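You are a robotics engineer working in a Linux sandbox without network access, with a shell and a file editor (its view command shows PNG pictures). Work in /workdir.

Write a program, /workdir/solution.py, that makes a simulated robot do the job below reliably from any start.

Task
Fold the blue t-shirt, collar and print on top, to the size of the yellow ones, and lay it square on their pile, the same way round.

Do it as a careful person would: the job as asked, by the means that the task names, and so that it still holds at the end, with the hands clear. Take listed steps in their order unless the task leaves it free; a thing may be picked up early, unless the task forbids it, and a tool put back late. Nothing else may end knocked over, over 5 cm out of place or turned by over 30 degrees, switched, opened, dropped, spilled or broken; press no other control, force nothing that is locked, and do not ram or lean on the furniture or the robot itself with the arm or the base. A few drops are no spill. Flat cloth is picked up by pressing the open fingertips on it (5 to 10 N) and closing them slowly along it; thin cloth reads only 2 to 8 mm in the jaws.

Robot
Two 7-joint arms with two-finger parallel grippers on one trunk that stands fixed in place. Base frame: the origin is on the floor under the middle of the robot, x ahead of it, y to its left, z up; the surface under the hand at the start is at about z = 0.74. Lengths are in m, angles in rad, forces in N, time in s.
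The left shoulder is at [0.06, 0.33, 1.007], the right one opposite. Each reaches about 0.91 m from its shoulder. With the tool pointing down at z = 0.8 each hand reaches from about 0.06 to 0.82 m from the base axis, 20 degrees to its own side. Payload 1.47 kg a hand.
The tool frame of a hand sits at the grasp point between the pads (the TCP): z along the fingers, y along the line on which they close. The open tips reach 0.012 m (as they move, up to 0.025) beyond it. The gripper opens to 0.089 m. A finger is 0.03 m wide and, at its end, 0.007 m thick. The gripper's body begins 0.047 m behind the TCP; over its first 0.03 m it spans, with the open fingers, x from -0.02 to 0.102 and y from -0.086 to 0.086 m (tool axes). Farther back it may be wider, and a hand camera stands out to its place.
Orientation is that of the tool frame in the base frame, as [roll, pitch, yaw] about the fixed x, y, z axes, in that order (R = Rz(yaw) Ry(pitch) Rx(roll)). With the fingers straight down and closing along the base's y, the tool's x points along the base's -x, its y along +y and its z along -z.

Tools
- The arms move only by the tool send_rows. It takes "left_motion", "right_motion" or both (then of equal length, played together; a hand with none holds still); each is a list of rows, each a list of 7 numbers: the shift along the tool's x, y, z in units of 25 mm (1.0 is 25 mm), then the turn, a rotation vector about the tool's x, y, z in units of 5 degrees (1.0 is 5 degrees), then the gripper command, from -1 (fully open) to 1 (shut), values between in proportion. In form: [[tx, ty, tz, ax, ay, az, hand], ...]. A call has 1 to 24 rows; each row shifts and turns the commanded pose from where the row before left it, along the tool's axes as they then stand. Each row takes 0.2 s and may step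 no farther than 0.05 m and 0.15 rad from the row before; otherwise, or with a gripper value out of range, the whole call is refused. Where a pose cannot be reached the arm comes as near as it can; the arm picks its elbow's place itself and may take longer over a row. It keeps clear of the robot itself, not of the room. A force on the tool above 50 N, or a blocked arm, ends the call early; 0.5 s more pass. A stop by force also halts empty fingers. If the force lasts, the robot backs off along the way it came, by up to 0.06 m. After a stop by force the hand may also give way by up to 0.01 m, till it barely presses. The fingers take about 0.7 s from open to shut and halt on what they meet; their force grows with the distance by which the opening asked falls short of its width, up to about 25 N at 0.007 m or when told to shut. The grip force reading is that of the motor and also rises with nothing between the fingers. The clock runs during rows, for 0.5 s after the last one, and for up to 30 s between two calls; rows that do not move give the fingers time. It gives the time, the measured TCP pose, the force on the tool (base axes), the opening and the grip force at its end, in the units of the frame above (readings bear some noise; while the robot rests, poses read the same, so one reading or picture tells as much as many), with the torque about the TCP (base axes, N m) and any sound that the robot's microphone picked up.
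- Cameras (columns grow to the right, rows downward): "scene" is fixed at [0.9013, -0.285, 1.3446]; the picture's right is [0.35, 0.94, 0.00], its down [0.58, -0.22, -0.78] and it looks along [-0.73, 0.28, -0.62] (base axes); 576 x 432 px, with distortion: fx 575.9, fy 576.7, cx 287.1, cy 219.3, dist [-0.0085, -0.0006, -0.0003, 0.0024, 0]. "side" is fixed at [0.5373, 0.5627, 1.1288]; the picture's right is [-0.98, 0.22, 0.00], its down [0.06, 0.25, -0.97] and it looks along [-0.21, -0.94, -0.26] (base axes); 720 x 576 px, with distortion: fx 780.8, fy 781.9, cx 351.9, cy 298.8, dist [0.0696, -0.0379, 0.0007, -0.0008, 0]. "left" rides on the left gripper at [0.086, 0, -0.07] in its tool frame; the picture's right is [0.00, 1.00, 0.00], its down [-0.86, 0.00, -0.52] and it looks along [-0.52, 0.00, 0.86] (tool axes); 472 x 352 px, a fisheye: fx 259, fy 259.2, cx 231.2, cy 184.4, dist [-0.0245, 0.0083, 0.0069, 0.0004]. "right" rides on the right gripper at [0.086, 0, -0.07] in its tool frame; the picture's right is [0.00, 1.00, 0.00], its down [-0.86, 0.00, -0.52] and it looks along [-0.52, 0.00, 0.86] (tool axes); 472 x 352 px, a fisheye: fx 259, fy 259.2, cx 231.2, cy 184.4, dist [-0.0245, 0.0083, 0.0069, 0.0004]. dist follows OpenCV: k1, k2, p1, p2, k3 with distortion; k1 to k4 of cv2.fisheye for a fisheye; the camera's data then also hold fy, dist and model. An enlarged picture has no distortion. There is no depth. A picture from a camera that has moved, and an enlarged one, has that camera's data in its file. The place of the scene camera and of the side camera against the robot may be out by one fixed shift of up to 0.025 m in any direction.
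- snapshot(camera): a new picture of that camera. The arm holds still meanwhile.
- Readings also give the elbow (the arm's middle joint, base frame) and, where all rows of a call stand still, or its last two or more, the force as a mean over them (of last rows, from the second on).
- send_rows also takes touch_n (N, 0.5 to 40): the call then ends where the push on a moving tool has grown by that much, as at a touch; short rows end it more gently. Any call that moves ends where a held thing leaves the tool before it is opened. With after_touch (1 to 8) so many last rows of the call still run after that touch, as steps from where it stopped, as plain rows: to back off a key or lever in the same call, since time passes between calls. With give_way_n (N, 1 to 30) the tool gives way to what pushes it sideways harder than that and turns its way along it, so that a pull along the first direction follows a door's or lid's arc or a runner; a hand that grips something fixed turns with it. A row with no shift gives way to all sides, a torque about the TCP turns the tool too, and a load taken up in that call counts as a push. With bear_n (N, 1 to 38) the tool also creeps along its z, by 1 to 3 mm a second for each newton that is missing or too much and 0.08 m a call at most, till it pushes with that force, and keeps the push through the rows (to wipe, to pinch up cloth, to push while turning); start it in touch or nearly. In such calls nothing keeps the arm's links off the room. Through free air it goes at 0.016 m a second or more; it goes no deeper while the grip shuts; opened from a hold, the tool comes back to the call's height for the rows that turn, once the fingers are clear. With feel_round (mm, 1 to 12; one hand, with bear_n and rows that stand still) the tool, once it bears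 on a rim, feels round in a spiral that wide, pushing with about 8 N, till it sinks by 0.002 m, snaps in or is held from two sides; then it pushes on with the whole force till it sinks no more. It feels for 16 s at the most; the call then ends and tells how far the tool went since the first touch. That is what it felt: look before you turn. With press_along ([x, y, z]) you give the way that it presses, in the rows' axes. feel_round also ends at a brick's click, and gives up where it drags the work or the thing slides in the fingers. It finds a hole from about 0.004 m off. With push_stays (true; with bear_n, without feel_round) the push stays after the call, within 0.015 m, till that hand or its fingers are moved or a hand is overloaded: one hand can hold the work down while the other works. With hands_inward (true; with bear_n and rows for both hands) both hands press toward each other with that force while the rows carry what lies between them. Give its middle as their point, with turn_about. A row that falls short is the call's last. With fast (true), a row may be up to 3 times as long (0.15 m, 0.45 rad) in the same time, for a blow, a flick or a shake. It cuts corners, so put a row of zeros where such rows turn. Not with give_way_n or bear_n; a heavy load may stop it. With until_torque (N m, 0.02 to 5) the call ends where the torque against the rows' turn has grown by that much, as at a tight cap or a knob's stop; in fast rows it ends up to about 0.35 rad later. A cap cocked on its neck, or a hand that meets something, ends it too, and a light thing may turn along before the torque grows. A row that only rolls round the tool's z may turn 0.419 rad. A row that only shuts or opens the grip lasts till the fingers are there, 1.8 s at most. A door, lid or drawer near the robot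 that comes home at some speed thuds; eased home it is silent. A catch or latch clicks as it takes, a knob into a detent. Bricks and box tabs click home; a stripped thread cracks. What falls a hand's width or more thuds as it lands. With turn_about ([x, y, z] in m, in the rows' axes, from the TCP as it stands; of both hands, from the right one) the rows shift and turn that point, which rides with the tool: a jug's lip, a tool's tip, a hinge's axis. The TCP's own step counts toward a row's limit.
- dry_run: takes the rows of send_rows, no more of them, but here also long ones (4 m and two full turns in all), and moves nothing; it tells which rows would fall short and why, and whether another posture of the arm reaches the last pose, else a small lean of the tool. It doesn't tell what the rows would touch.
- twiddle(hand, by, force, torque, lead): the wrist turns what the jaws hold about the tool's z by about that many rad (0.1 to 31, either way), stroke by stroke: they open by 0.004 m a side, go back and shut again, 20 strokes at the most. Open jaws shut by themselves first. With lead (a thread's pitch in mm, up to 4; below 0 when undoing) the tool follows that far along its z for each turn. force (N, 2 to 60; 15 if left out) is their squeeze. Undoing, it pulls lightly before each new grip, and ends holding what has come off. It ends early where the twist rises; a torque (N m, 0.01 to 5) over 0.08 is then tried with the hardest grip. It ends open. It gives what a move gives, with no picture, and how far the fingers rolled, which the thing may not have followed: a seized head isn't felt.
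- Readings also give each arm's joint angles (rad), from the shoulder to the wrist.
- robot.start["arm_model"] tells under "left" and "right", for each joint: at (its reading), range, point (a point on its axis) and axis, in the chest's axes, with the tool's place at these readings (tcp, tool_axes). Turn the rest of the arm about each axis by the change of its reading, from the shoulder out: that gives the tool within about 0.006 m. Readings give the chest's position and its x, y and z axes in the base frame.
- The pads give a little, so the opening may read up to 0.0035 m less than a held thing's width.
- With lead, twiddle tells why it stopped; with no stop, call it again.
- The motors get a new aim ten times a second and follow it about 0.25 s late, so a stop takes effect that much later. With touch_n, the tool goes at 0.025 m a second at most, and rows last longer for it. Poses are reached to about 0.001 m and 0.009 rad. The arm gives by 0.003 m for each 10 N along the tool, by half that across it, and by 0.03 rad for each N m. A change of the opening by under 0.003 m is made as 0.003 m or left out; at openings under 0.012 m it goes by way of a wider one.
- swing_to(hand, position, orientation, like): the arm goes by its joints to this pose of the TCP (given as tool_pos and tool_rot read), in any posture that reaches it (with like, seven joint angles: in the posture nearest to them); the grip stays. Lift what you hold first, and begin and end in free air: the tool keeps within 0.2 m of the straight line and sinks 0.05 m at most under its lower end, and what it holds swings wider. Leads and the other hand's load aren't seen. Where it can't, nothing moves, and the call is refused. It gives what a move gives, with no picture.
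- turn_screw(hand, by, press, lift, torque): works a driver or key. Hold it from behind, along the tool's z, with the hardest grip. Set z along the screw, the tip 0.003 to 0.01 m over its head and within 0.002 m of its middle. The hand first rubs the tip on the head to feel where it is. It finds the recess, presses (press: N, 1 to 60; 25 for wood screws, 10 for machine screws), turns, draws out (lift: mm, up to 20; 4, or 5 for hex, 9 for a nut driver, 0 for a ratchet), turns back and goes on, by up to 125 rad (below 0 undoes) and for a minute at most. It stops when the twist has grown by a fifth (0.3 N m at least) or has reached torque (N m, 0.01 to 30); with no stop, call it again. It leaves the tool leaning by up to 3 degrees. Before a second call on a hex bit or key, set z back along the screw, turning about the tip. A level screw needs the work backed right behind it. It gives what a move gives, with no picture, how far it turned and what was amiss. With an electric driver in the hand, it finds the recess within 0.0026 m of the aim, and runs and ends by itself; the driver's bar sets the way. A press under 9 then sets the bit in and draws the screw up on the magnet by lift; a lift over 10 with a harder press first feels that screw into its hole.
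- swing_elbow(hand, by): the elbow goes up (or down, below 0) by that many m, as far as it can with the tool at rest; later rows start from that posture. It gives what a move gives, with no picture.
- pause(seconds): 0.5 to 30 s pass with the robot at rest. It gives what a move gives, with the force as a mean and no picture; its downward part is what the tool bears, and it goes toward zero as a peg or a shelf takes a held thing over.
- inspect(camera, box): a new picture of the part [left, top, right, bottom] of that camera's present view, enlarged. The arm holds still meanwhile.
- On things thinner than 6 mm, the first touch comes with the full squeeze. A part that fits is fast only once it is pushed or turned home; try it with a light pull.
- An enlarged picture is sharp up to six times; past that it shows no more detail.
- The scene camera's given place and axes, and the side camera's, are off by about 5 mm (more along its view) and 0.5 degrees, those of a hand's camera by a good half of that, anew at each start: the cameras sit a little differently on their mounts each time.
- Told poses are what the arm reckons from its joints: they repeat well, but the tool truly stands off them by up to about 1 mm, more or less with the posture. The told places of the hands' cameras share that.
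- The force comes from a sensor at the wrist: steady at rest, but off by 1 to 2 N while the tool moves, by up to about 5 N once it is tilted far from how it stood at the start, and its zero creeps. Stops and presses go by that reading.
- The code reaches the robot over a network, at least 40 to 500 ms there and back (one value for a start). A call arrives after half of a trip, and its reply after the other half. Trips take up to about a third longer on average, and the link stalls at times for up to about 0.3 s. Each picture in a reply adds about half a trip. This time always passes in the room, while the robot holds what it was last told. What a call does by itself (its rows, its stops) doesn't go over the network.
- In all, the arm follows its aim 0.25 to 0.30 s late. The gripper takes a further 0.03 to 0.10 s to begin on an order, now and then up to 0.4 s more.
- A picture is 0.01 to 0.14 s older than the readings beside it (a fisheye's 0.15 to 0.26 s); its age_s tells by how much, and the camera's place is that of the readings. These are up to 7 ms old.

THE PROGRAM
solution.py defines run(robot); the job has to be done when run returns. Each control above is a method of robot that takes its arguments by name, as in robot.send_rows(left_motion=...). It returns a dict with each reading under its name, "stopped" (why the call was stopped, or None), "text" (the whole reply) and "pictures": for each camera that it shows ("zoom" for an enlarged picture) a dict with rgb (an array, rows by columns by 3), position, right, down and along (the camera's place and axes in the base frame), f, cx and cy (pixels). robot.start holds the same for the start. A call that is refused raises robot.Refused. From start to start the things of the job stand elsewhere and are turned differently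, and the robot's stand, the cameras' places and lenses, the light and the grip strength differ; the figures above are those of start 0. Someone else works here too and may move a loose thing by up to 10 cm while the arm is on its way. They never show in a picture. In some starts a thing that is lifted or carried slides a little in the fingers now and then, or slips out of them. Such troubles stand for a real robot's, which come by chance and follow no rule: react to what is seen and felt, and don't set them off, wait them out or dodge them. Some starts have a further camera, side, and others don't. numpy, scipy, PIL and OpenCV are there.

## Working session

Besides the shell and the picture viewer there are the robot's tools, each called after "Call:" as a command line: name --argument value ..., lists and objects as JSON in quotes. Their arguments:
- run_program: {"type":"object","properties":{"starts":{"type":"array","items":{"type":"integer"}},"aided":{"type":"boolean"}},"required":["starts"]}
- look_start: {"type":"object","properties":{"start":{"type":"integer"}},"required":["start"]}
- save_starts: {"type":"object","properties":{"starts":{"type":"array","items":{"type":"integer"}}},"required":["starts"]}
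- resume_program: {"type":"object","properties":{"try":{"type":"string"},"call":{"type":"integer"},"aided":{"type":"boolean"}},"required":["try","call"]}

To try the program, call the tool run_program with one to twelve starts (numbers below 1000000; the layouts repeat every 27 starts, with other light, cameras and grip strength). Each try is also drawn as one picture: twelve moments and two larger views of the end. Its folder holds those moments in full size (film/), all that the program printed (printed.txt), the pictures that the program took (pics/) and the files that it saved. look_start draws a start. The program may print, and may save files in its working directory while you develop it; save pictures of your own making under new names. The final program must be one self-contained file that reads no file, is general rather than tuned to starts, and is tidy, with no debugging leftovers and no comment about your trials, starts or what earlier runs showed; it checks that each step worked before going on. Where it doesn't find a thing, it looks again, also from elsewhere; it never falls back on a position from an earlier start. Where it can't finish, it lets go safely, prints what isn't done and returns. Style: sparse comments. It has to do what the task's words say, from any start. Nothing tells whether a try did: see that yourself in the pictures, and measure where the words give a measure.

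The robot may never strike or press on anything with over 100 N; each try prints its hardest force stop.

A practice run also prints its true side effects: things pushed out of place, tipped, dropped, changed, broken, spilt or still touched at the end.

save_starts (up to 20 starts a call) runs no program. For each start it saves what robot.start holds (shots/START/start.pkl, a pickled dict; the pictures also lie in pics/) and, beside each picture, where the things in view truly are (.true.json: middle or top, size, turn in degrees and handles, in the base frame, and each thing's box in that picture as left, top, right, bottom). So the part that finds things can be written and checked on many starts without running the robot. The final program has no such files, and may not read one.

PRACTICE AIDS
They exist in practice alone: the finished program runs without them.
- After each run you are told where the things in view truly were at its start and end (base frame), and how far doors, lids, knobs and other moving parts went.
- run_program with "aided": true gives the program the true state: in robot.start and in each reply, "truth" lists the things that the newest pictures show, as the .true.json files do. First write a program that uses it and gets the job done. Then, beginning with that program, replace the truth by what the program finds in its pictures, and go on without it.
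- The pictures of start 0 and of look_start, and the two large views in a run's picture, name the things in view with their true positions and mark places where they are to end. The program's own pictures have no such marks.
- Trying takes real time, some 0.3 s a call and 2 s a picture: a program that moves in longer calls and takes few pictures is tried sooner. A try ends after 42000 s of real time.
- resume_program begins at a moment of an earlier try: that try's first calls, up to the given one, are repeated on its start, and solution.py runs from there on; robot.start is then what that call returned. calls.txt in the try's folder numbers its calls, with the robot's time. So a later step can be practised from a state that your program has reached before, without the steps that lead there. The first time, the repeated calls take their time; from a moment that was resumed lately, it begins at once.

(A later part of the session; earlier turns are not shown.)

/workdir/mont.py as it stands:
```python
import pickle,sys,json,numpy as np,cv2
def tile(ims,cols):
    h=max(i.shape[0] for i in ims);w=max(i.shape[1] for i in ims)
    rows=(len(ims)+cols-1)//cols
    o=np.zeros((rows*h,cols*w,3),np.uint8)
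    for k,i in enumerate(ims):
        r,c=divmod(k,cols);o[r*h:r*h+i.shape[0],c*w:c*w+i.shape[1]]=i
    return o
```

View /workdir/v/a.png

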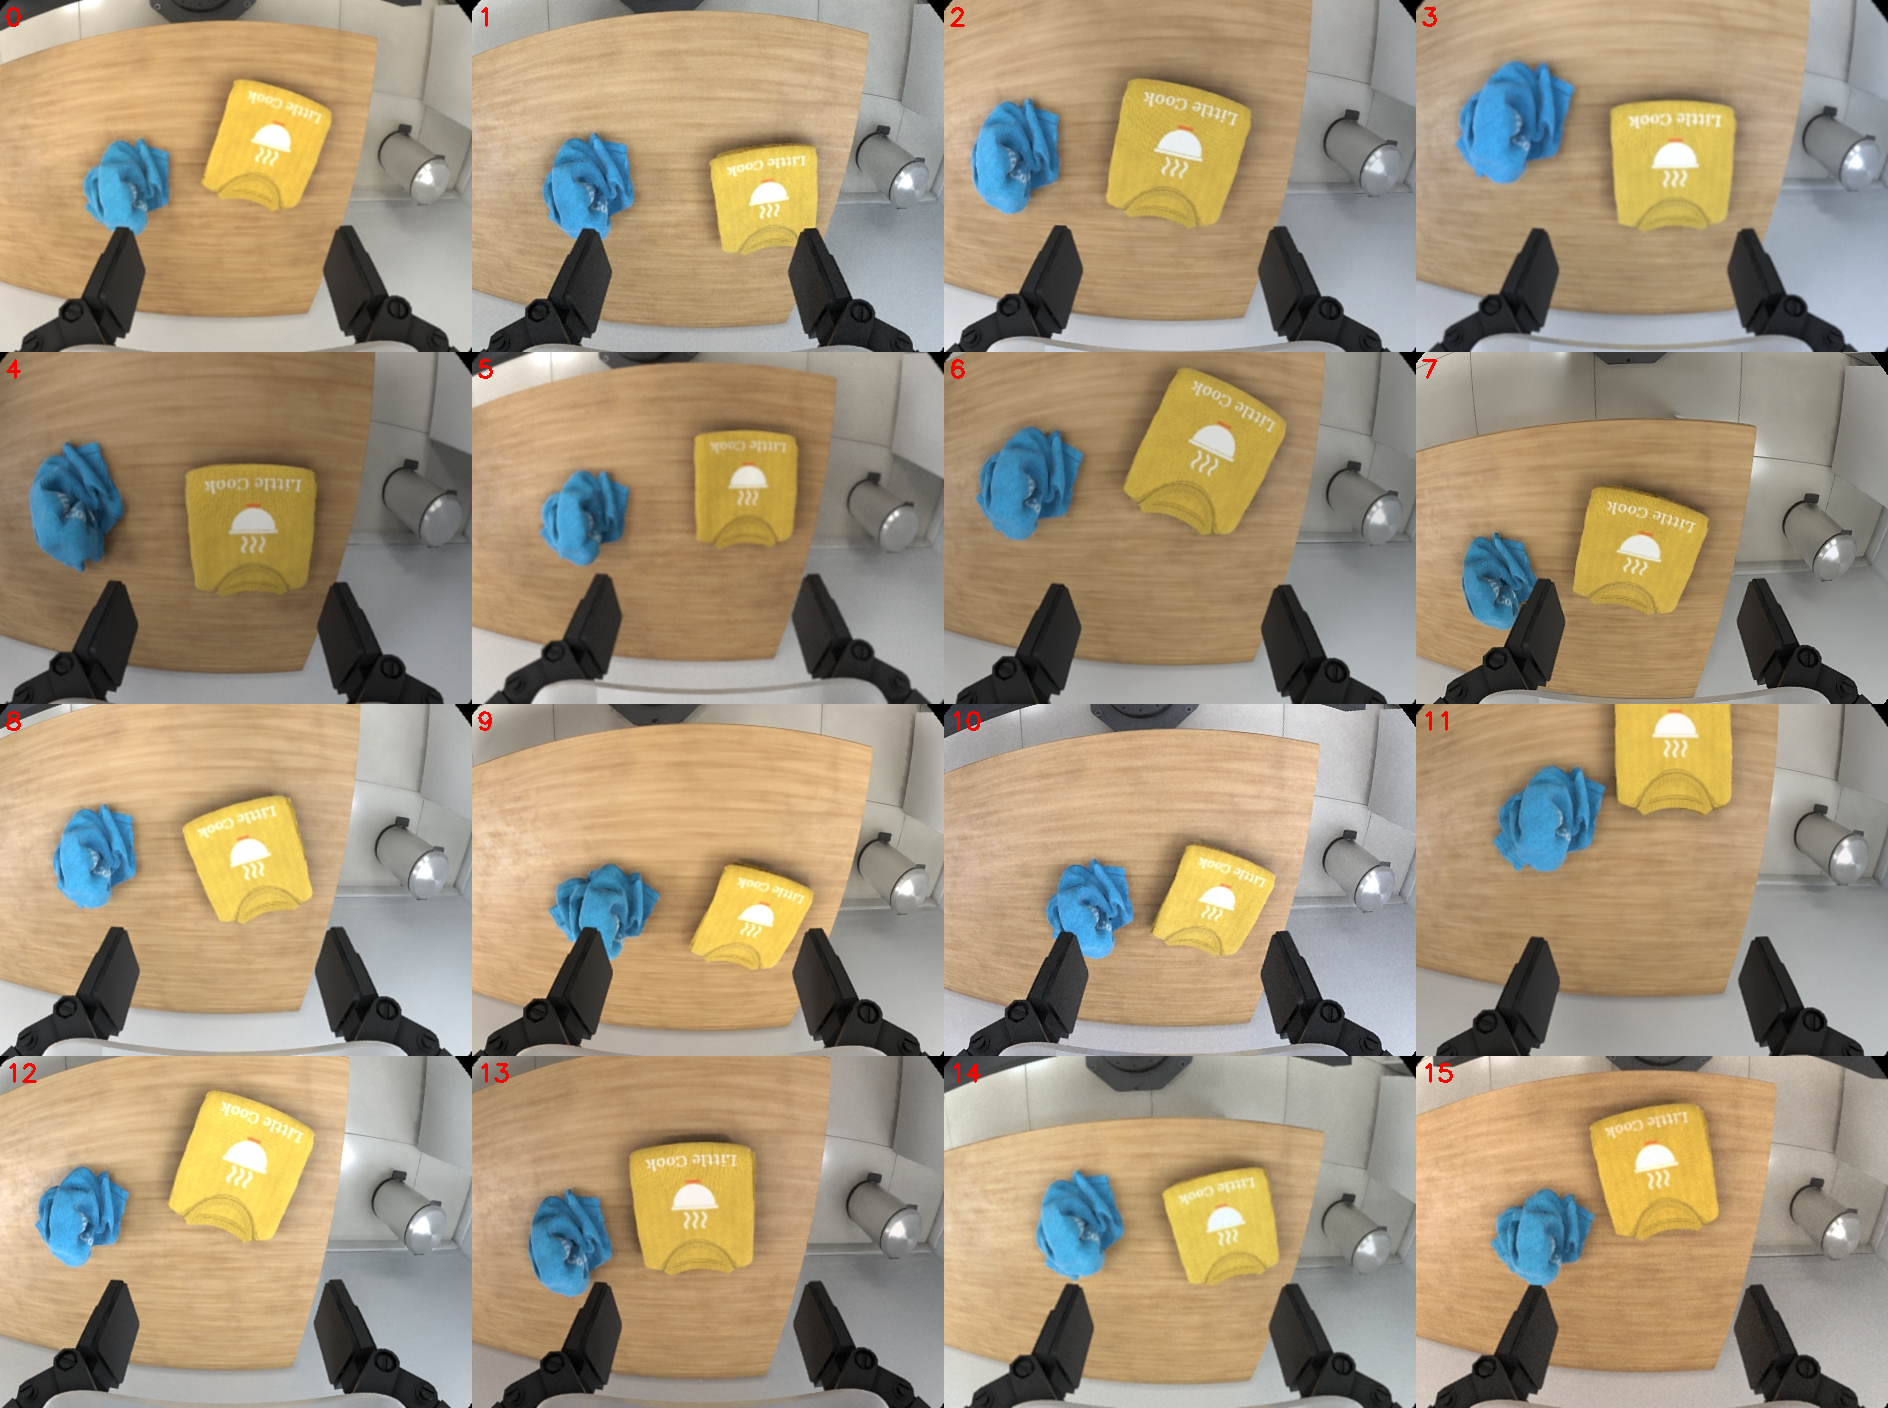

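```bash
cd /workdir; cat > cam.py <<'E'
import numpy as np, cv2
def project(cam, pts):
    d = np.asarray(pts, float) - cam['position']
    x, y, z = d @ np.asarray(cam['right']), d @ np.asarray(cam['down']), d @ np.asarray(cam['along'])
    k = cam.get('dist', np.zeros(5))
    if cam.get('model') == 'fisheye':
        r = np.hypot(x, y) + 1e-12
        t = np.arctan2(r, z); t2 = t*t
        s = t * (1 + t2*(k[0] + t2*(k[1] + t2*(k[2] + t2*k[3])))) / r
        u, v = x*s, y*s
    else:
        z = np.maximum(z, 1e-6)
        a, b = x/z, y/z
        r2 = np.minimum(a*a + b*b, 2.0)
        s = 1 + r2*(k[0] + r2*(k[1] + r2*k[4]))
        u = a*s + 2*k[2]*a*b + k[3]*(r2 + 2*a*a)
        v = b*s + k[2]*(r2 + 2*b*b) + 2*k[3]*a*b
    return np.stack([cam['cx'] + cam['f']*u, cam['cy'] + cam.get('fy', cam['f'])*v], -1)
def ortho(cam, z=0.74, x0=0.0, x1=1.1, y0=-1.1, y1=0.8, res=0.004):
    xs = np.arange(x1, x0, -res); ys = np.arange(y1, y0, -res)
    X, Y = np.meshgrid(xs, ys, indexing='ij')
    uv = project(cam, np.stack([X, Y, np.full_like(X, z)], -1)).astype(np.float32)
    return cv2.remap(cam['rgb'], uv[..., 0], uv[..., 1], cv2.INTER_LINEAR)
E
python3 - <<'E'
from mont import *
from cam import *
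ims=[]
for s in [0,7,11,15,19,20,21,9,26]:
    st=pickle.load(open(f'shots/{s}/start.pkl','rb'))
    a=ortho(st['pictures']['left'],res=0.003);b=ortho(st['pictures']['right'],res=0.003)
    m=(st['left_tool_pos'][1]+st['right_tool_pos'][1])/2
    c=int((0.8-m)/0.003)
    im=np.concatenate([a[:,:c],b[:,c:]],1)[:,:,::-1].copy()
    for y in np.arange(-1,0.8,0.2):
        cv2.line(im,(int((0.8-y)/.003),0),(int((0.8-y)/.003),999),(0,0,255) if abs(y)<.01 else (255,255,255),1)
    for x in np.arange(0.2,1.1,0.2):
        cv2.line(im,(0,int((1.1-x)/.003)),(999,int((1.1-x)/.003)),(255,255,255),1)
    cv2.putText(im,str(s),(5,25),0,0.8,(0,0,255),2)
    ims.append(im)
cv2.imwrite('v/a.png',tile(ims,3))
ims=[]
for s in [1,7,11,15,19,20]:
    st=pickle.load(open(f'shots/{s}/start.pkl','rb'))
    for c in ['scene','side']:
        p=st['pictures'][c];print(s,c,p['position'],p['along'],p['f'],p['rgb'].shape)
        ims.append(cv2.resize(p['rgb'][:,:,::-1],(480,360)))
cv2.imwrite('v/b.png',tile(ims,4))
E
```

```text
1 scene [0.8638 0.3145 1.3197] [-0.6561 -0.468  -0.592 ] 575.9 (432, 576, 3)
1 side [ 0.8022 -0.5155  1.1637] [-0.5538  0.7488 -0.3642] 778.7 (576, 720, 3)
7 scene [0.7952 0.3849 1.3619] [-0.4088 -0.7577 -0.5087] 575.9 (432, 576, 3)
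7 side [ 0.7957 -0.8074  1.1467] [-0.4302  0.8483 -0.3087] 780.8 (576, 720, 3)
11 scene [ 0.8225 -0.1765  1.4848] [-0.6399 -0.031  -0.7679] 575.9 (432, 576, 3)
11 side [0.1404 0.4406 1.0621] [ 0.3819 -0.9118 -0.1511] 780.8 (576, 720, 3)
15 scene [ 0.7819 -0.5648  1.4236] [-0.5699  0.4416 -0.693 ] 575.9 (432, 576, 3)
15 side [ 0.1139 -0.8499  1.0637] [ 0.4482  0.881  -0.1514] 780.8 (576, 720, 3)
19 scene [0.0936 0.6945 1.4101] [ 0.4389 -0.6283 -0.6424] 575.9 (432, 576, 3)
19 side [0.6997 0.7975 1.211 ] [-0.5191 -0.7528 -0.4048] 780.8 (576, 720, 3)
20 scene [0.9823 0.3032 1.4079] [-0.7008 -0.243  -0.6707] 539.9 (432, 576, 3)
20 side [ 0.7596 -0.5087  1.1799] [-0.4343  0.8422 -0.3196] 780.8 (576, 720, 3)
```

View /workdir/v/a.png

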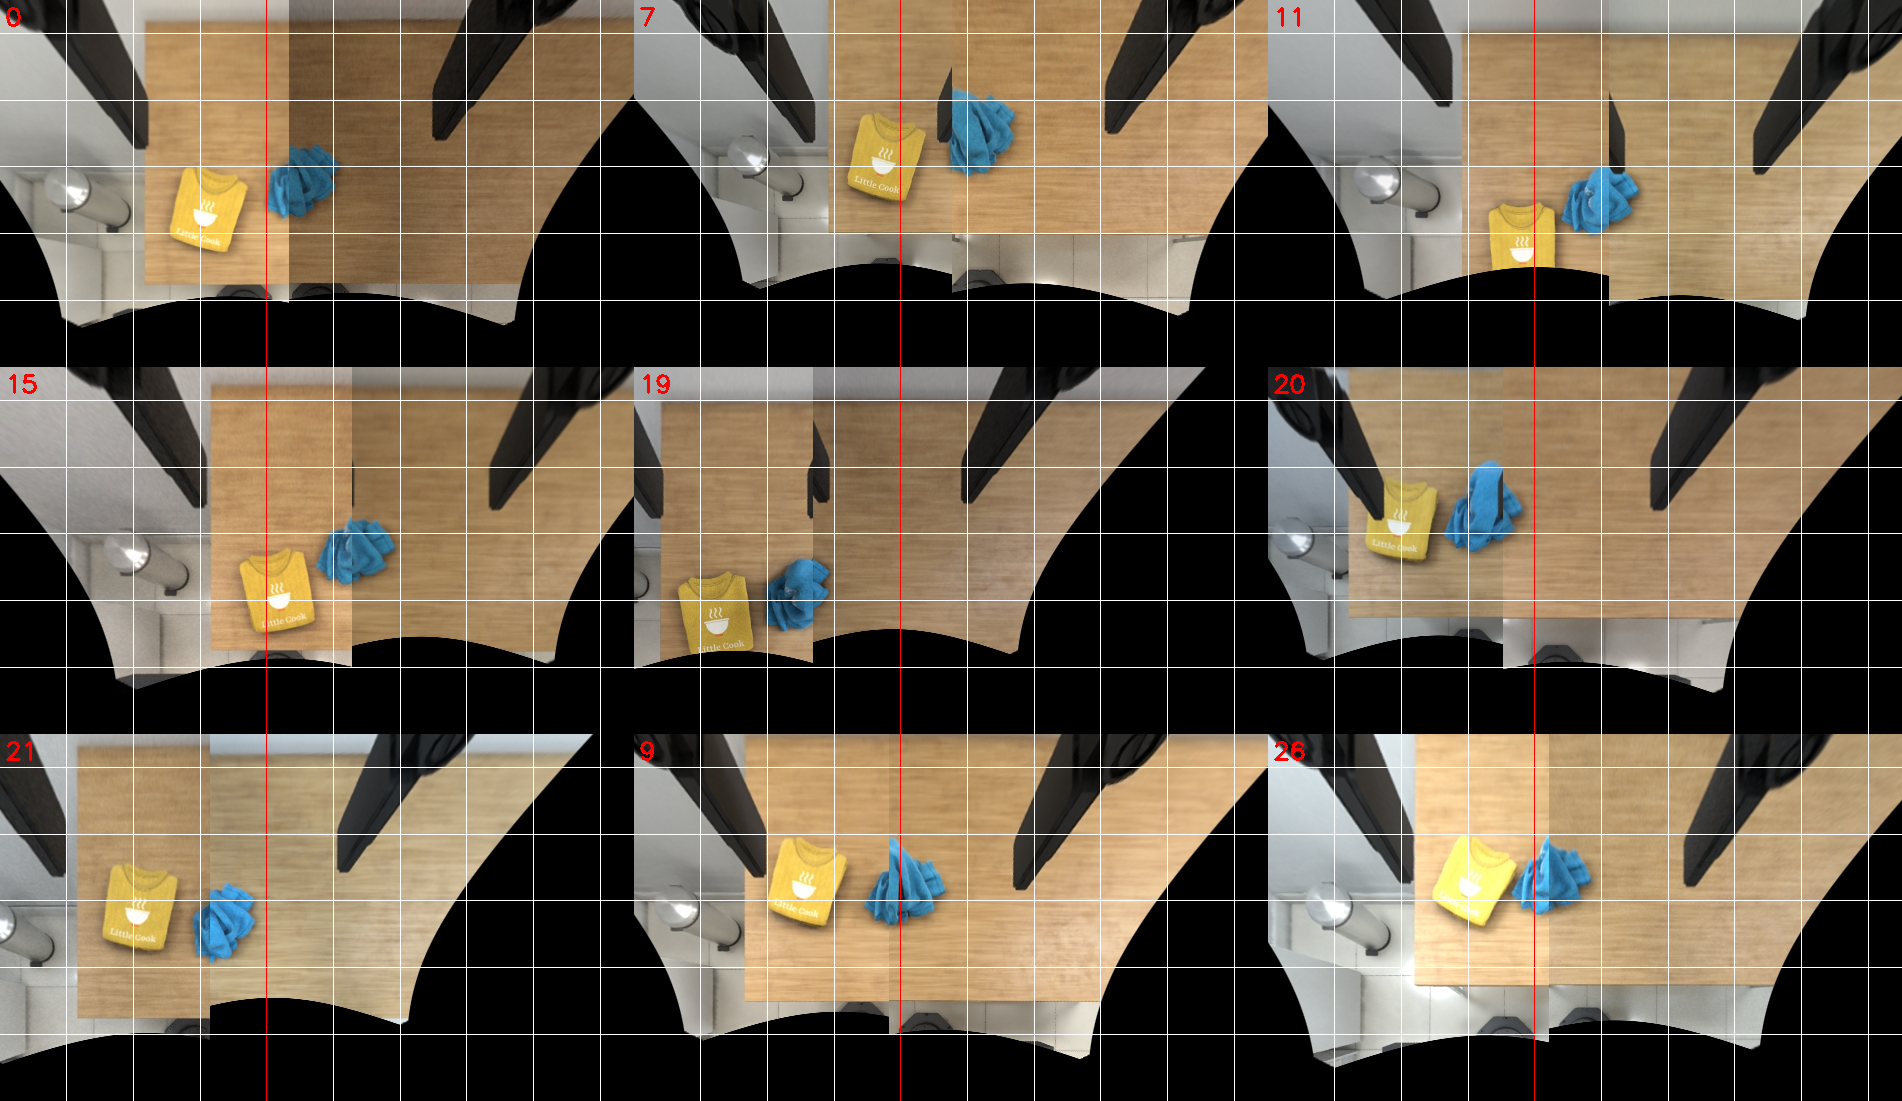

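View /workdir/v/b.png

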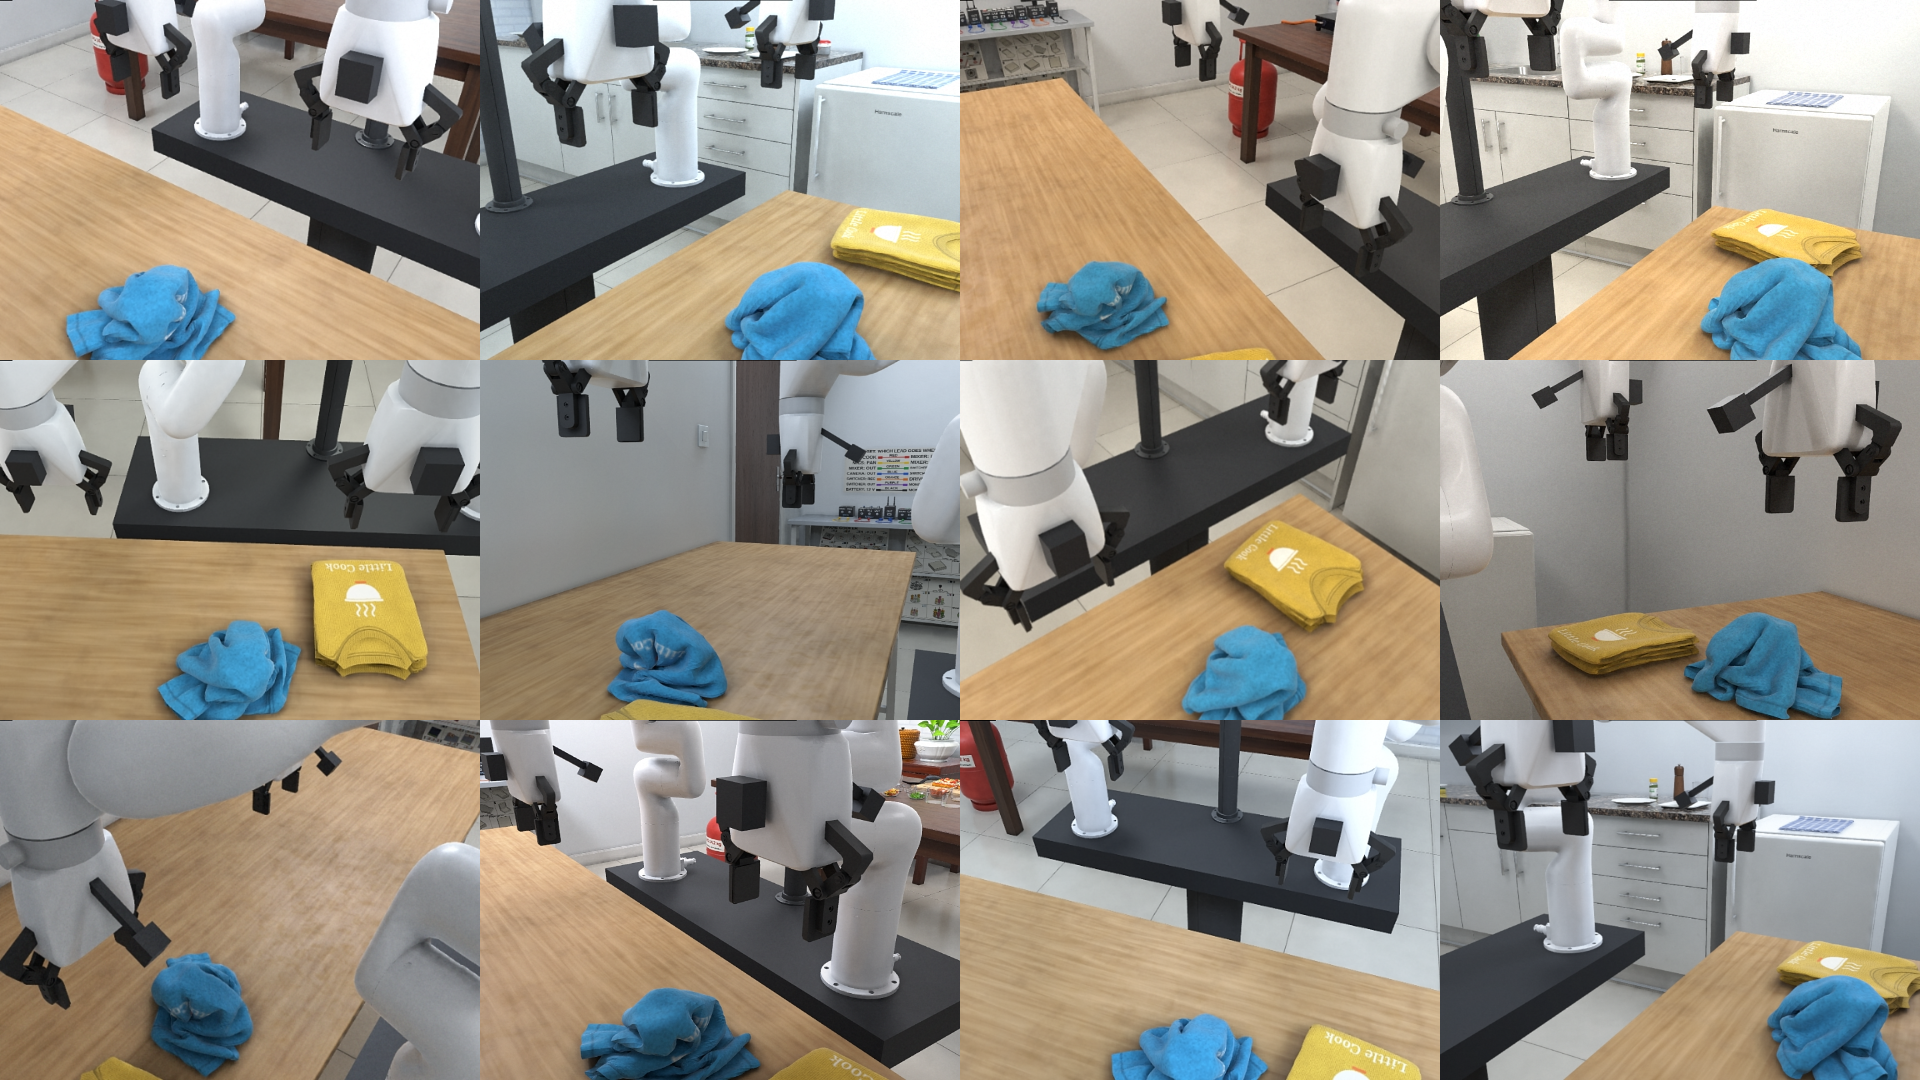

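```bash
cd /workdir; mkdir -p src; cat > src/base.py <<'E'
import numpy as np
import cv2
from scipy.spatial.transform import Rotation, Slerp

HANDS = ('left', 'right')
OPEN, SHUT = -1.0, 1.0
DOWN = np.diag([-1.0, 1.0, -1.0])


def rot(axis, angle):
    axis = np.asarray(axis, float)
    return Rotation.from_rotvec(axis / np.linalg.norm(axis) * angle).as_matrix()


def down(yaw=0.0, pitch=0.0):
    return rot([0, 0, 1], yaw) @ rot([0, 1, 0], pitch) @ DOWN


def grip_for(width):
    return float(np.clip(1 - 2 * width / 0.089, -1, 1))


class Arms:
    def __init__(self, robot):
        self.robot = robot
        self.last = robot.start
        self.grip = {h: OPEN if robot.start[h + '_width'] > 0.04 else SHUT for h in HANDS}

    def pos(self, h):
        return np.array(self.last[h + '_tool_pos'], float)

    def ori(self, h):
        return Rotation.from_euler('xyz', self.last[h + '_tool_rot']).as_matrix()

    def call(self, name, **kw):
        r = getattr(self.robot, name)(**kw)
        if 'left_tool_pos' in r:
            self.last = r
        return r

    def rows(self, h, poses):
        p, R = self.pos(h), self.ori(h)
        out = []
        for q, S, g in poses:
            out.append([*(R.T @ (q - p) / 0.025), *(Rotation.from_matrix(R.T @ S).as_rotvec() / np.radians(5)), g])
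            p, R = q, S
        return [[float(v) for v in r] for r in out]

    def sample(self, ways, step=0.04, turn=0.13):
        """ways: {hand: [(position, orientation or None, grip or None), ...]} to evenly timed poses."""
        cur = {h: (self.pos(h), self.ori(h), self.grip[h]) for h in ways}
        out = {h: [] for h in ways}
        for k in range(len(next(iter(ways.values())))):
            nxt, n = {}, 1
            for h in ways:
                w = tuple(ways[h][k]) + (None, None)
                nxt[h] = tuple(c if v is None else v for c, v in zip(cur[h], w))
                n = max(n, np.linalg.norm(nxt[h][0] - cur[h][0]) / step,
                        Rotation.from_matrix(cur[h][1].T @ nxt[h][1]).magnitude() / turn)
            n = int(np.ceil(n))
            for h in ways:
                (p, R, g), (q, S, e) = cur[h], nxt[h]
                v = Rotation.from_matrix(R.T @ S).as_rotvec()
                for t in np.arange(1, n + 1) / n:
                    out[h].append((p + t * (np.asarray(q) - p), R @ Rotation.from_rotvec(t * v).as_matrix(), g + t * (e - g)))
                cur[h] = (np.asarray(q, float), S, e)
        return out

    def play(self, poses, **kw):
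        n = len(next(iter(poses.values())))
        r = self.last
        for i in range(0, n, 24):
            r = self.call('send_rows', **{h + '_motion': self.rows(h, poses[h][i:i + 24]) for h in poses}, **kw)
            for h in poses:
                self.grip[h] = poses[h][i:i + 24][-1][2]
            if r.get('stopped'):
                break
        return r

    def move(self, ways, step=0.04, turn=0.13, **kw):
        return self.play(self.sample(ways, step, turn), **kw)

    def hold(self, grips, n=1, **kw):
        return self.play({h: [(self.pos(h), self.ori(h), self.grip[h] + (g - self.grip[h]) * (i + 1) / n) for i in range(n)]
                          for h, g in grips.items()}, **kw)

    def snap(self, cam):
        return self.call('snapshot', camera=cam)['pictures'][cam]
E
cat > src/e1.py <<'E'
import time
def run(robot):
    a = Arms(robot)
    T = [time.time()]
    def log(r, tag=''):
        T.append(time.time())
        print('=====', tag, 'real %.1f' % (T[-1] - T[-2]), list(r.get('pictures', {})))
        print(r['text'])
        print(r.get('truth'))
    tr = [t for t in robot.start['truth'] if 'blue' in t['name']][0]
    c = np.array(tr['centre'])
    log(a.move({'right': [(np.array([c[0], c[1], 0.93]), down())], 'left': [(np.array([0.4, 0.3, 1.1]), down())]}), 'above')
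    log(a.call('snapshot', camera='right'), 'snap')
    log(a.call('inspect', camera='right', box=[150, 100, 320, 270]), 'inspect')
    log(a.move({'right': [(np.array([c[0], c[1], 0.80]),)]}), 'down')
    log(a.move({'right': [(np.array([c[0], c[1], 0.74]),)]}, step=0.01, touch_n=5), 'touch')
    log(a.hold({'right': SHUT}, 5), 'shut')
    log(a.move({'right': [(np.array([c[0], c[1], 1.1]),), (np.array([0.5, -0.2, 1.35]),)]}), 'lift')
    log(a.call('pause', seconds=3), 'pause')
    log(a.move({'left': [(np.array([0.45, 0.2, 1.05]), rot([1, 0, 0], -1.0) @ down(-np.pi/2))]}), 'look')
    log(a.call('snapshot', camera='left'), 'snap')
    log(a.call('snapshot', camera='side'), 'snap')
E
cat src/base.py src/e1.py > solution.py
```

```text
(no output)
```

Call:
run_program --starts '[0]' --aided true

```text
start 0: the program ran to its end; ended at 21 s after 11 calls; force stops 0; side effects: tee is still touched; picture: runs/003_start0/film.png
truly, at the start (base frame, m): blue t-shirt middle [0.548, -0.095, 0.772], its own corners (two of the hem, then the upper outer ends) [[0.469, -0.101, 0.741], [0.541, -0.092, 0.741], [0.598, -0.194, 0.741], [0.492, -0.019, 0.741]], the middle of its top edge [0.632, -0.117, 0.745], 20% lying open; folded yellow t-shirt middle [0.468, 0.174, 0.771], turned -106.0 degrees; folded yellow t-shirt middle [0.477, 0.175, 0.75], turned -109.0 degrees
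truly, at the end (base frame, m): blue t-shirt middle [0.513, -0.166, 1.229], its own corners (two of the hem, then the upper outer ends) [[0.446, -0.18, 1.176], [0.504, -0.167, 1.231], [0.56, -0.212, 1.164], [0.487, -0.139, 1.085]], the middle of its top edge [0.606, -0.182, 1.205], 12% lying open; folded yellow t-shirt middle [0.468, 0.174, 0.771], turned -106.0 degrees; folded yellow t-shirt middle [0.477, 0.175, 0.75], turned -109.0 degrees
.5141, -0.1636, 1.2647]
right_tool_rot: [-3.14, 0.002, 3.141]
right_contact_force: [0.1, 0.0, -0.6]
right_ft_torque: [0.01, 0.01, -0.03]
right_width: 0.0193
right_grip_force: 20.6
right_joint angles: [0.506, 0.524, -0.515, 0.394, 0.321, 2.255, -2.885]
right_elbow: [0.235, -0.2629, 1.238]
left joints allow a turn about the tool's z of: [0.0, -6.283]
chest position: [-0.0002, -0.0001, 1.0069]
chest axes: [[1.0, 0.0, 0.0], [0.0, 1.0, 0.0], [0.0, 0.0, 1.0]]
[{'name': 'blue t-shirt', 'centre': [0.513, -0.166, 1.229], 'corners': [[0.409, -0.184, 1.222], [0.616, -0.205, 1.208], [0.618, -0.169, 1.207], [0.411, -0.142, 1.143]], 'top_z': 1.302, 'own_corners': [[0.445, -0.18, 1.176], [0.504, -0.167, 1.231], [0.56, -0.212, 1.164], [0.487, -0.139, 1.085]], 'lies_open': 0.12, 'neck': [0.606, -0.182, 1.205]}, {'name': 'folded yellow t-shirt', 'centre': [0.468, 0.174, 0.771], 'size': [0.189, 0.229, 0.021], 'yaw': -106.0, 'tilt': 0, 'foot_top_z': [0.761, 0.782]}, {'name': 'folded yellow t-shirt', 'centre': [0.477, 0.175, 0.75], 'size': [0.189, 0.229, 0.021], 'yaw': -109.0, 'tilt': 0, 'foot_top_z': [0.738, 0.762]}]
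===== snap real 1.9 ['left']
taken
[{'name': 'blue t-shirt', 'centre': [0.513, -0.166, 1.229], 'corners': [[0.409, -0.184, 1.222], [0.616, -0.204, 1.208], [0.618, -0.169, 1.207], [0.411, -0.142, 1.143]], 'top_z': 1.302, 'own_corners': [[0.445, -0.18, 1.176], [0.504, -0.167, 1.231], [0.56, -0.212, 1.163], [0.487, -0.139, 1.085]], 'lies_open': 0.12, 'neck': [0.606, -0.182, 1.205]}, {'name': 'folded yellow t-shirt', 'centre': [0.468, 0.174, 0.771], 'size': [0.189, 0.229, 0.021], 'yaw': -106.0, 'tilt': 0, 'foot_top_z': [0.761, 0.782]}, {'name': 'folded yellow t-shirt', 'centre': [0.477, 0.175, 0.75], 'size': [0.189, 0.229, 0.021], 'yaw': -109.0, 'tilt': 0, 'foot_top_z': [0.738, 0.762]}]
===== snap real 2.3 ['side']
taken
[{'name': 'blue t-shirt', 'centre': [0.513, -0.166, 1.229], 'corners': [[0.409, -0.184, 1.222], [0.616, -0.205, 1.208], [0.618, -0.169, 1.207], [0.411, -0.143, 1.143]], 'top_z': 1.302, 'own_corners': [[0.446, -0.181, 1.176], [0.504, -0.167, 1.231], [0.56, -0.213, 1.164], [0.487, -0.139, 1.085]], 'lies_open': 0.12, 'neck': [0.606, -0.182, 1.205]}, {'name': 'folded yellow t-shirt', 'centre': [0.468, 0.174, 0.771], 'size': [0.189, 0.229, 0.021], 'yaw': -106.0, 'tilt': 0, 'foot_top_z': [0.761, 0.782]}, {'name': 'folded yellow t-shirt', 'centre': [0.477, 0.175, 0.75], 'size': [0.189, 0.229, 0.021], 'yaw': -109.0, 'tilt': 0, 'foot_top_z': [0.738, 0.762]}]
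```

```bash
cd /workdir; ls
```

```text
cam.py
mont.py
pics
runs
shots
solution.py
src
start0
v
```

```bash
cd /workdir; ls -R runs/003_start0; cat runs/003_start0/calls.txt; grep -v "^\[{" runs/003_start0/printed.txt | grep -E "=====|right_tool_pos|right_contact|right_width|stop|short|reach|clock|touch|left_tool" ; sed -n 1,30p runs/003_start0/printed.txt | cut -c1-300
```

```text
runs/003_start0:
calls.txt
film
film.png
pics
printed.txt
solution.py

runs/003_start0/film:
00_0s.png
01_0s.png
02_7s.png
03_7s.png
04_7s.png
05_14s.png
06_14s.png
07_21s.png
08_21s.png
09_21s.png
10_21s.png
11_21s.png

runs/003_start0/pics:
000_left.json
000_left.png
000_right.json
000_right.png
000_scene.json
000_scene.png
000_side.json
000_side.png
002_right.json
002_right.png
003_zoom.json
003_zoom.png
013_left.json
013_left.png
014_side.json
014_side.png
1 3.0 s send_rows
2 3.0 s snapshot
3 3.1 s inspect
4 4.6 s send_rows
5 7.0 s send_rows
6 10.4 s send_rows
7 14.0 s send_rows
8 17.6 s pause
9 21.1 s send_rows
10 21.2 s snapshot
11 21.3 s snapshot
===== above real 1.8 []
clock: 3.0
left_tool_pos: [0.4, 0.2997, 1.0998]
left_tool_rot: [-3.142, 0.0, -3.14]
right_tool_pos: [0.5477, -0.0952, 0.9302]
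right_contact_force: [-0.5, -0.3, -0.3]
right_width: 0.0887
===== snap real 0.6 ['right']
===== inspect real 0.5 ['zoom']
===== down real 4.3 []
clock: 4.6
left_tool_pos: [0.3998, 0.2997, 1.0999]
left_tool_rot: [-3.142, 0.0, -3.14]
right_tool_pos: [0.5485, -0.0945, 0.8006]
right_contact_force: [0.1, 0.0, 0.5]
right_width: 0.0887
===== touch real 24.2 []
clock: 7.0
left_tool_pos: [0.3996, 0.299, 1.0999]
left_tool_rot: [-3.142, 0.0, -3.14]
right_tool_pos: [0.5485, -0.0943, 0.7679]
right_contact_force: [0.2, 0.5, 2.5]
right_width: 0.0887
stopped in row 6 (right hand): the force on the tool changed by as much as was asked; the commanded pose now lies on the row's line, as far along as the tool got
===== shut real 58.1 []
clock: 10.4
left_tool_pos: [0.3993, 0.2992, 1.1]
left_tool_rot: [-3.142, 0.0, -3.14]
right_tool_pos: [0.5517, -0.0924, 0.776]
right_contact_force: [-1.3, 1.1, 14.7]
right_width: 0.0203
===== lift real 58.9 []
clock: 14.0
left_tool_pos: [0.3997, 0.299, 1.0999]
left_tool_rot: [-3.142, 0.0, -3.14]
right_tool_pos: [0.5146, -0.1643, 1.2647]
right_contact_force: [0.2, -0.2, -0.4]
right_width: 0.0193
right hand out of reach, approached as far as the arm can: row 14 (row 14: the arm is stretched; short by 0.006 m and 0.0 rad)
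===== pause real 50.3 []
clock: 17.6
left_tool_pos: [0.3997, 0.2991, 1.0999]
left_tool_rot: [-3.142, 0.0, -3.14]
right_tool_pos: [0.5149, -0.164, 1.2645]
right_contact_force: [-0.2, -0.3, -0.3]
right_width: 0.0193
===== look real 51.5 []
clock: 21.1
left_tool_pos: [0.4353, 0.2276, 1.0644]
left_tool_rot: [-2.916, 0.724, 2.159]
left hand out of reach, approached as far as the arm can: row 11 (row 11: joint 2, 7 at its end (1 is at the shoulder); short by 0.009 m and 0.14 rad)
right_tool_pos: [0.5141, -0.1636, 1.2647]
right_contact_force: [0.1, 0.0, -0.6]
right_width: 0.0193
===== snap real 1.9 ['left']
===== snap real 2.3 ['side']
===== above real 1.8 []
clock: 3.0
left_tool_pos: [0.4, 0.2997, 1.0998]
left_tool_rot: [-3.142, 0.0, -3.14]
left_contact_force: [0.1, -0.1, 0.1]
left_ft_torque: [0.01, 0.01, 0.0]
left_width: 0.0887
left_grip_force: 0.0
left_joint angles: [0.897, -0.578, -0.572, 2.084, -0.3, 1.56, -2.735]
left_elbow: [0.0052, 0.444, 1.277]
right_tool_pos: [0.5477, -0.0952, 0.9302]
right_tool_rot: [-3.138, 0.0, 3.14]
right_contact_force: [-0.5, -0.3, -0.3]
right_ft_torque: [0.03, -0.07, -0.02]
right_width: 0.0887
right_grip_force: 0.1
right_joint angles: [1.349, 0.483, -1.065, 1.789, 0.459, 1.148, -3.002]
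right_elbow: [0.1399, -0.185, 1.2551]
left joints allow a turn about the tool's z of: [1.396, -6.283]
right joints allow a turn about the tool's z of: [6.283, -0.175]
chest position: [-0.0002, -0.0001, 1.0069]
chest axes: [[1.0, 0.0, 0.0], [0.0, 1.0, 0.0], [0.0, 0.0, 1.0]]
[{'name': 'blue t-shirt', 'centre': [0.548, -0.095, 0.772], 'corners': [[0.446, -0.046, 0.744], [0.597, -0.213, 0.748], [0.648, -0.138, 0.742], [0.476, 0.003, 0.743]], 'top_z': 0.851, 'own_corners': [[0.469, -0.101, 0.741], [0.541, -0.092, 0.741], [0.598, -0.194, 0.741], [0.492, -0.019, 0.741]], 'li
===== snap real 0.6 ['right']
taken
[{'name': 'blue t-shirt', 'centre': [0.548, -0.095, 0.772], 'corners': [[0.446, -0.046, 0.744], [0.597, -0.213, 0.748], [0.648, -0.138, 0.742], [0.476, 0.003, 0.743]], 'top_z': 0.851, 'own_corners': [[0.469, -0.101, 0.741], [0.541, -0.092, 0.741], [0.598, -0.194, 0.741], [0.492, -0.019, 0.741]], 'li
===== inspect real 0.5 ['zoom']
2.55 times; it has an f, cx and cy of its own
[{'name': 'blue t-shirt', 'centre': [0.548, -0.095, 0.772], 'corners': [[0.446, -0.046, 0.744], [0.597, -0.213, 0.748], [0.648, -0.138, 0.742], [0.476, 0.003, 0.743]], 'top_z': 0.851, 'own_corners': [[0.469, -0.101, 0.741], [0.541, -0.092, 0.741], [0.598, -0.194, 0.741], [0.492, -0.019, 0.741]], 'li
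===== down real 4.3 []
```

View /workdir/runs/003_start0/film.png

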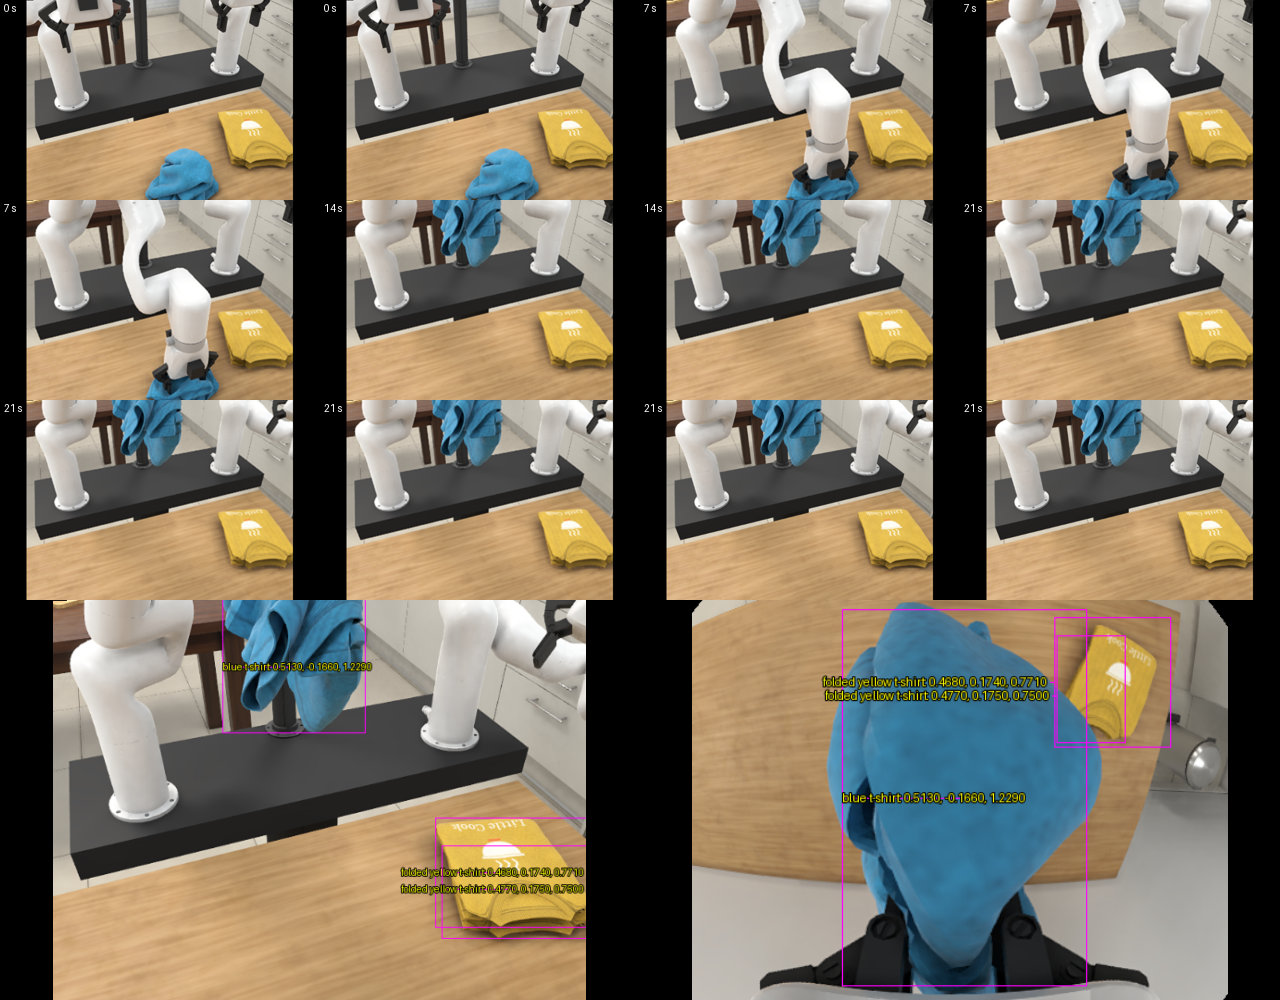

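```bash
cd /workdir; cat runs/003_start0/pics/003_zoom.json; python3 - <<'E'
from mont import *
d='runs/003_start0/pics/'
ims=[cv2.imread(d+n+'.png') for n in ['002_right','003_zoom','013_left','014_side']]
print([i.shape for i in ims])
cv2.imwrite('v/a.png',tile(ims,2))
E
```

```text
{"position": [0.4624, -0.0954, 0.9997], "right": [0.0032, 1.0, -0.0024], "down": [0.8564, -0.0015, 0.5163], "along": [0.5163, -0.0037, -0.8564], "f": 660.9, "cx": 224.3, "cy": 234.1, "age_s": 0.214}[(352, 472, 3), (472, 472, 3), (352, 472, 3), (576, 720, 3)]
```

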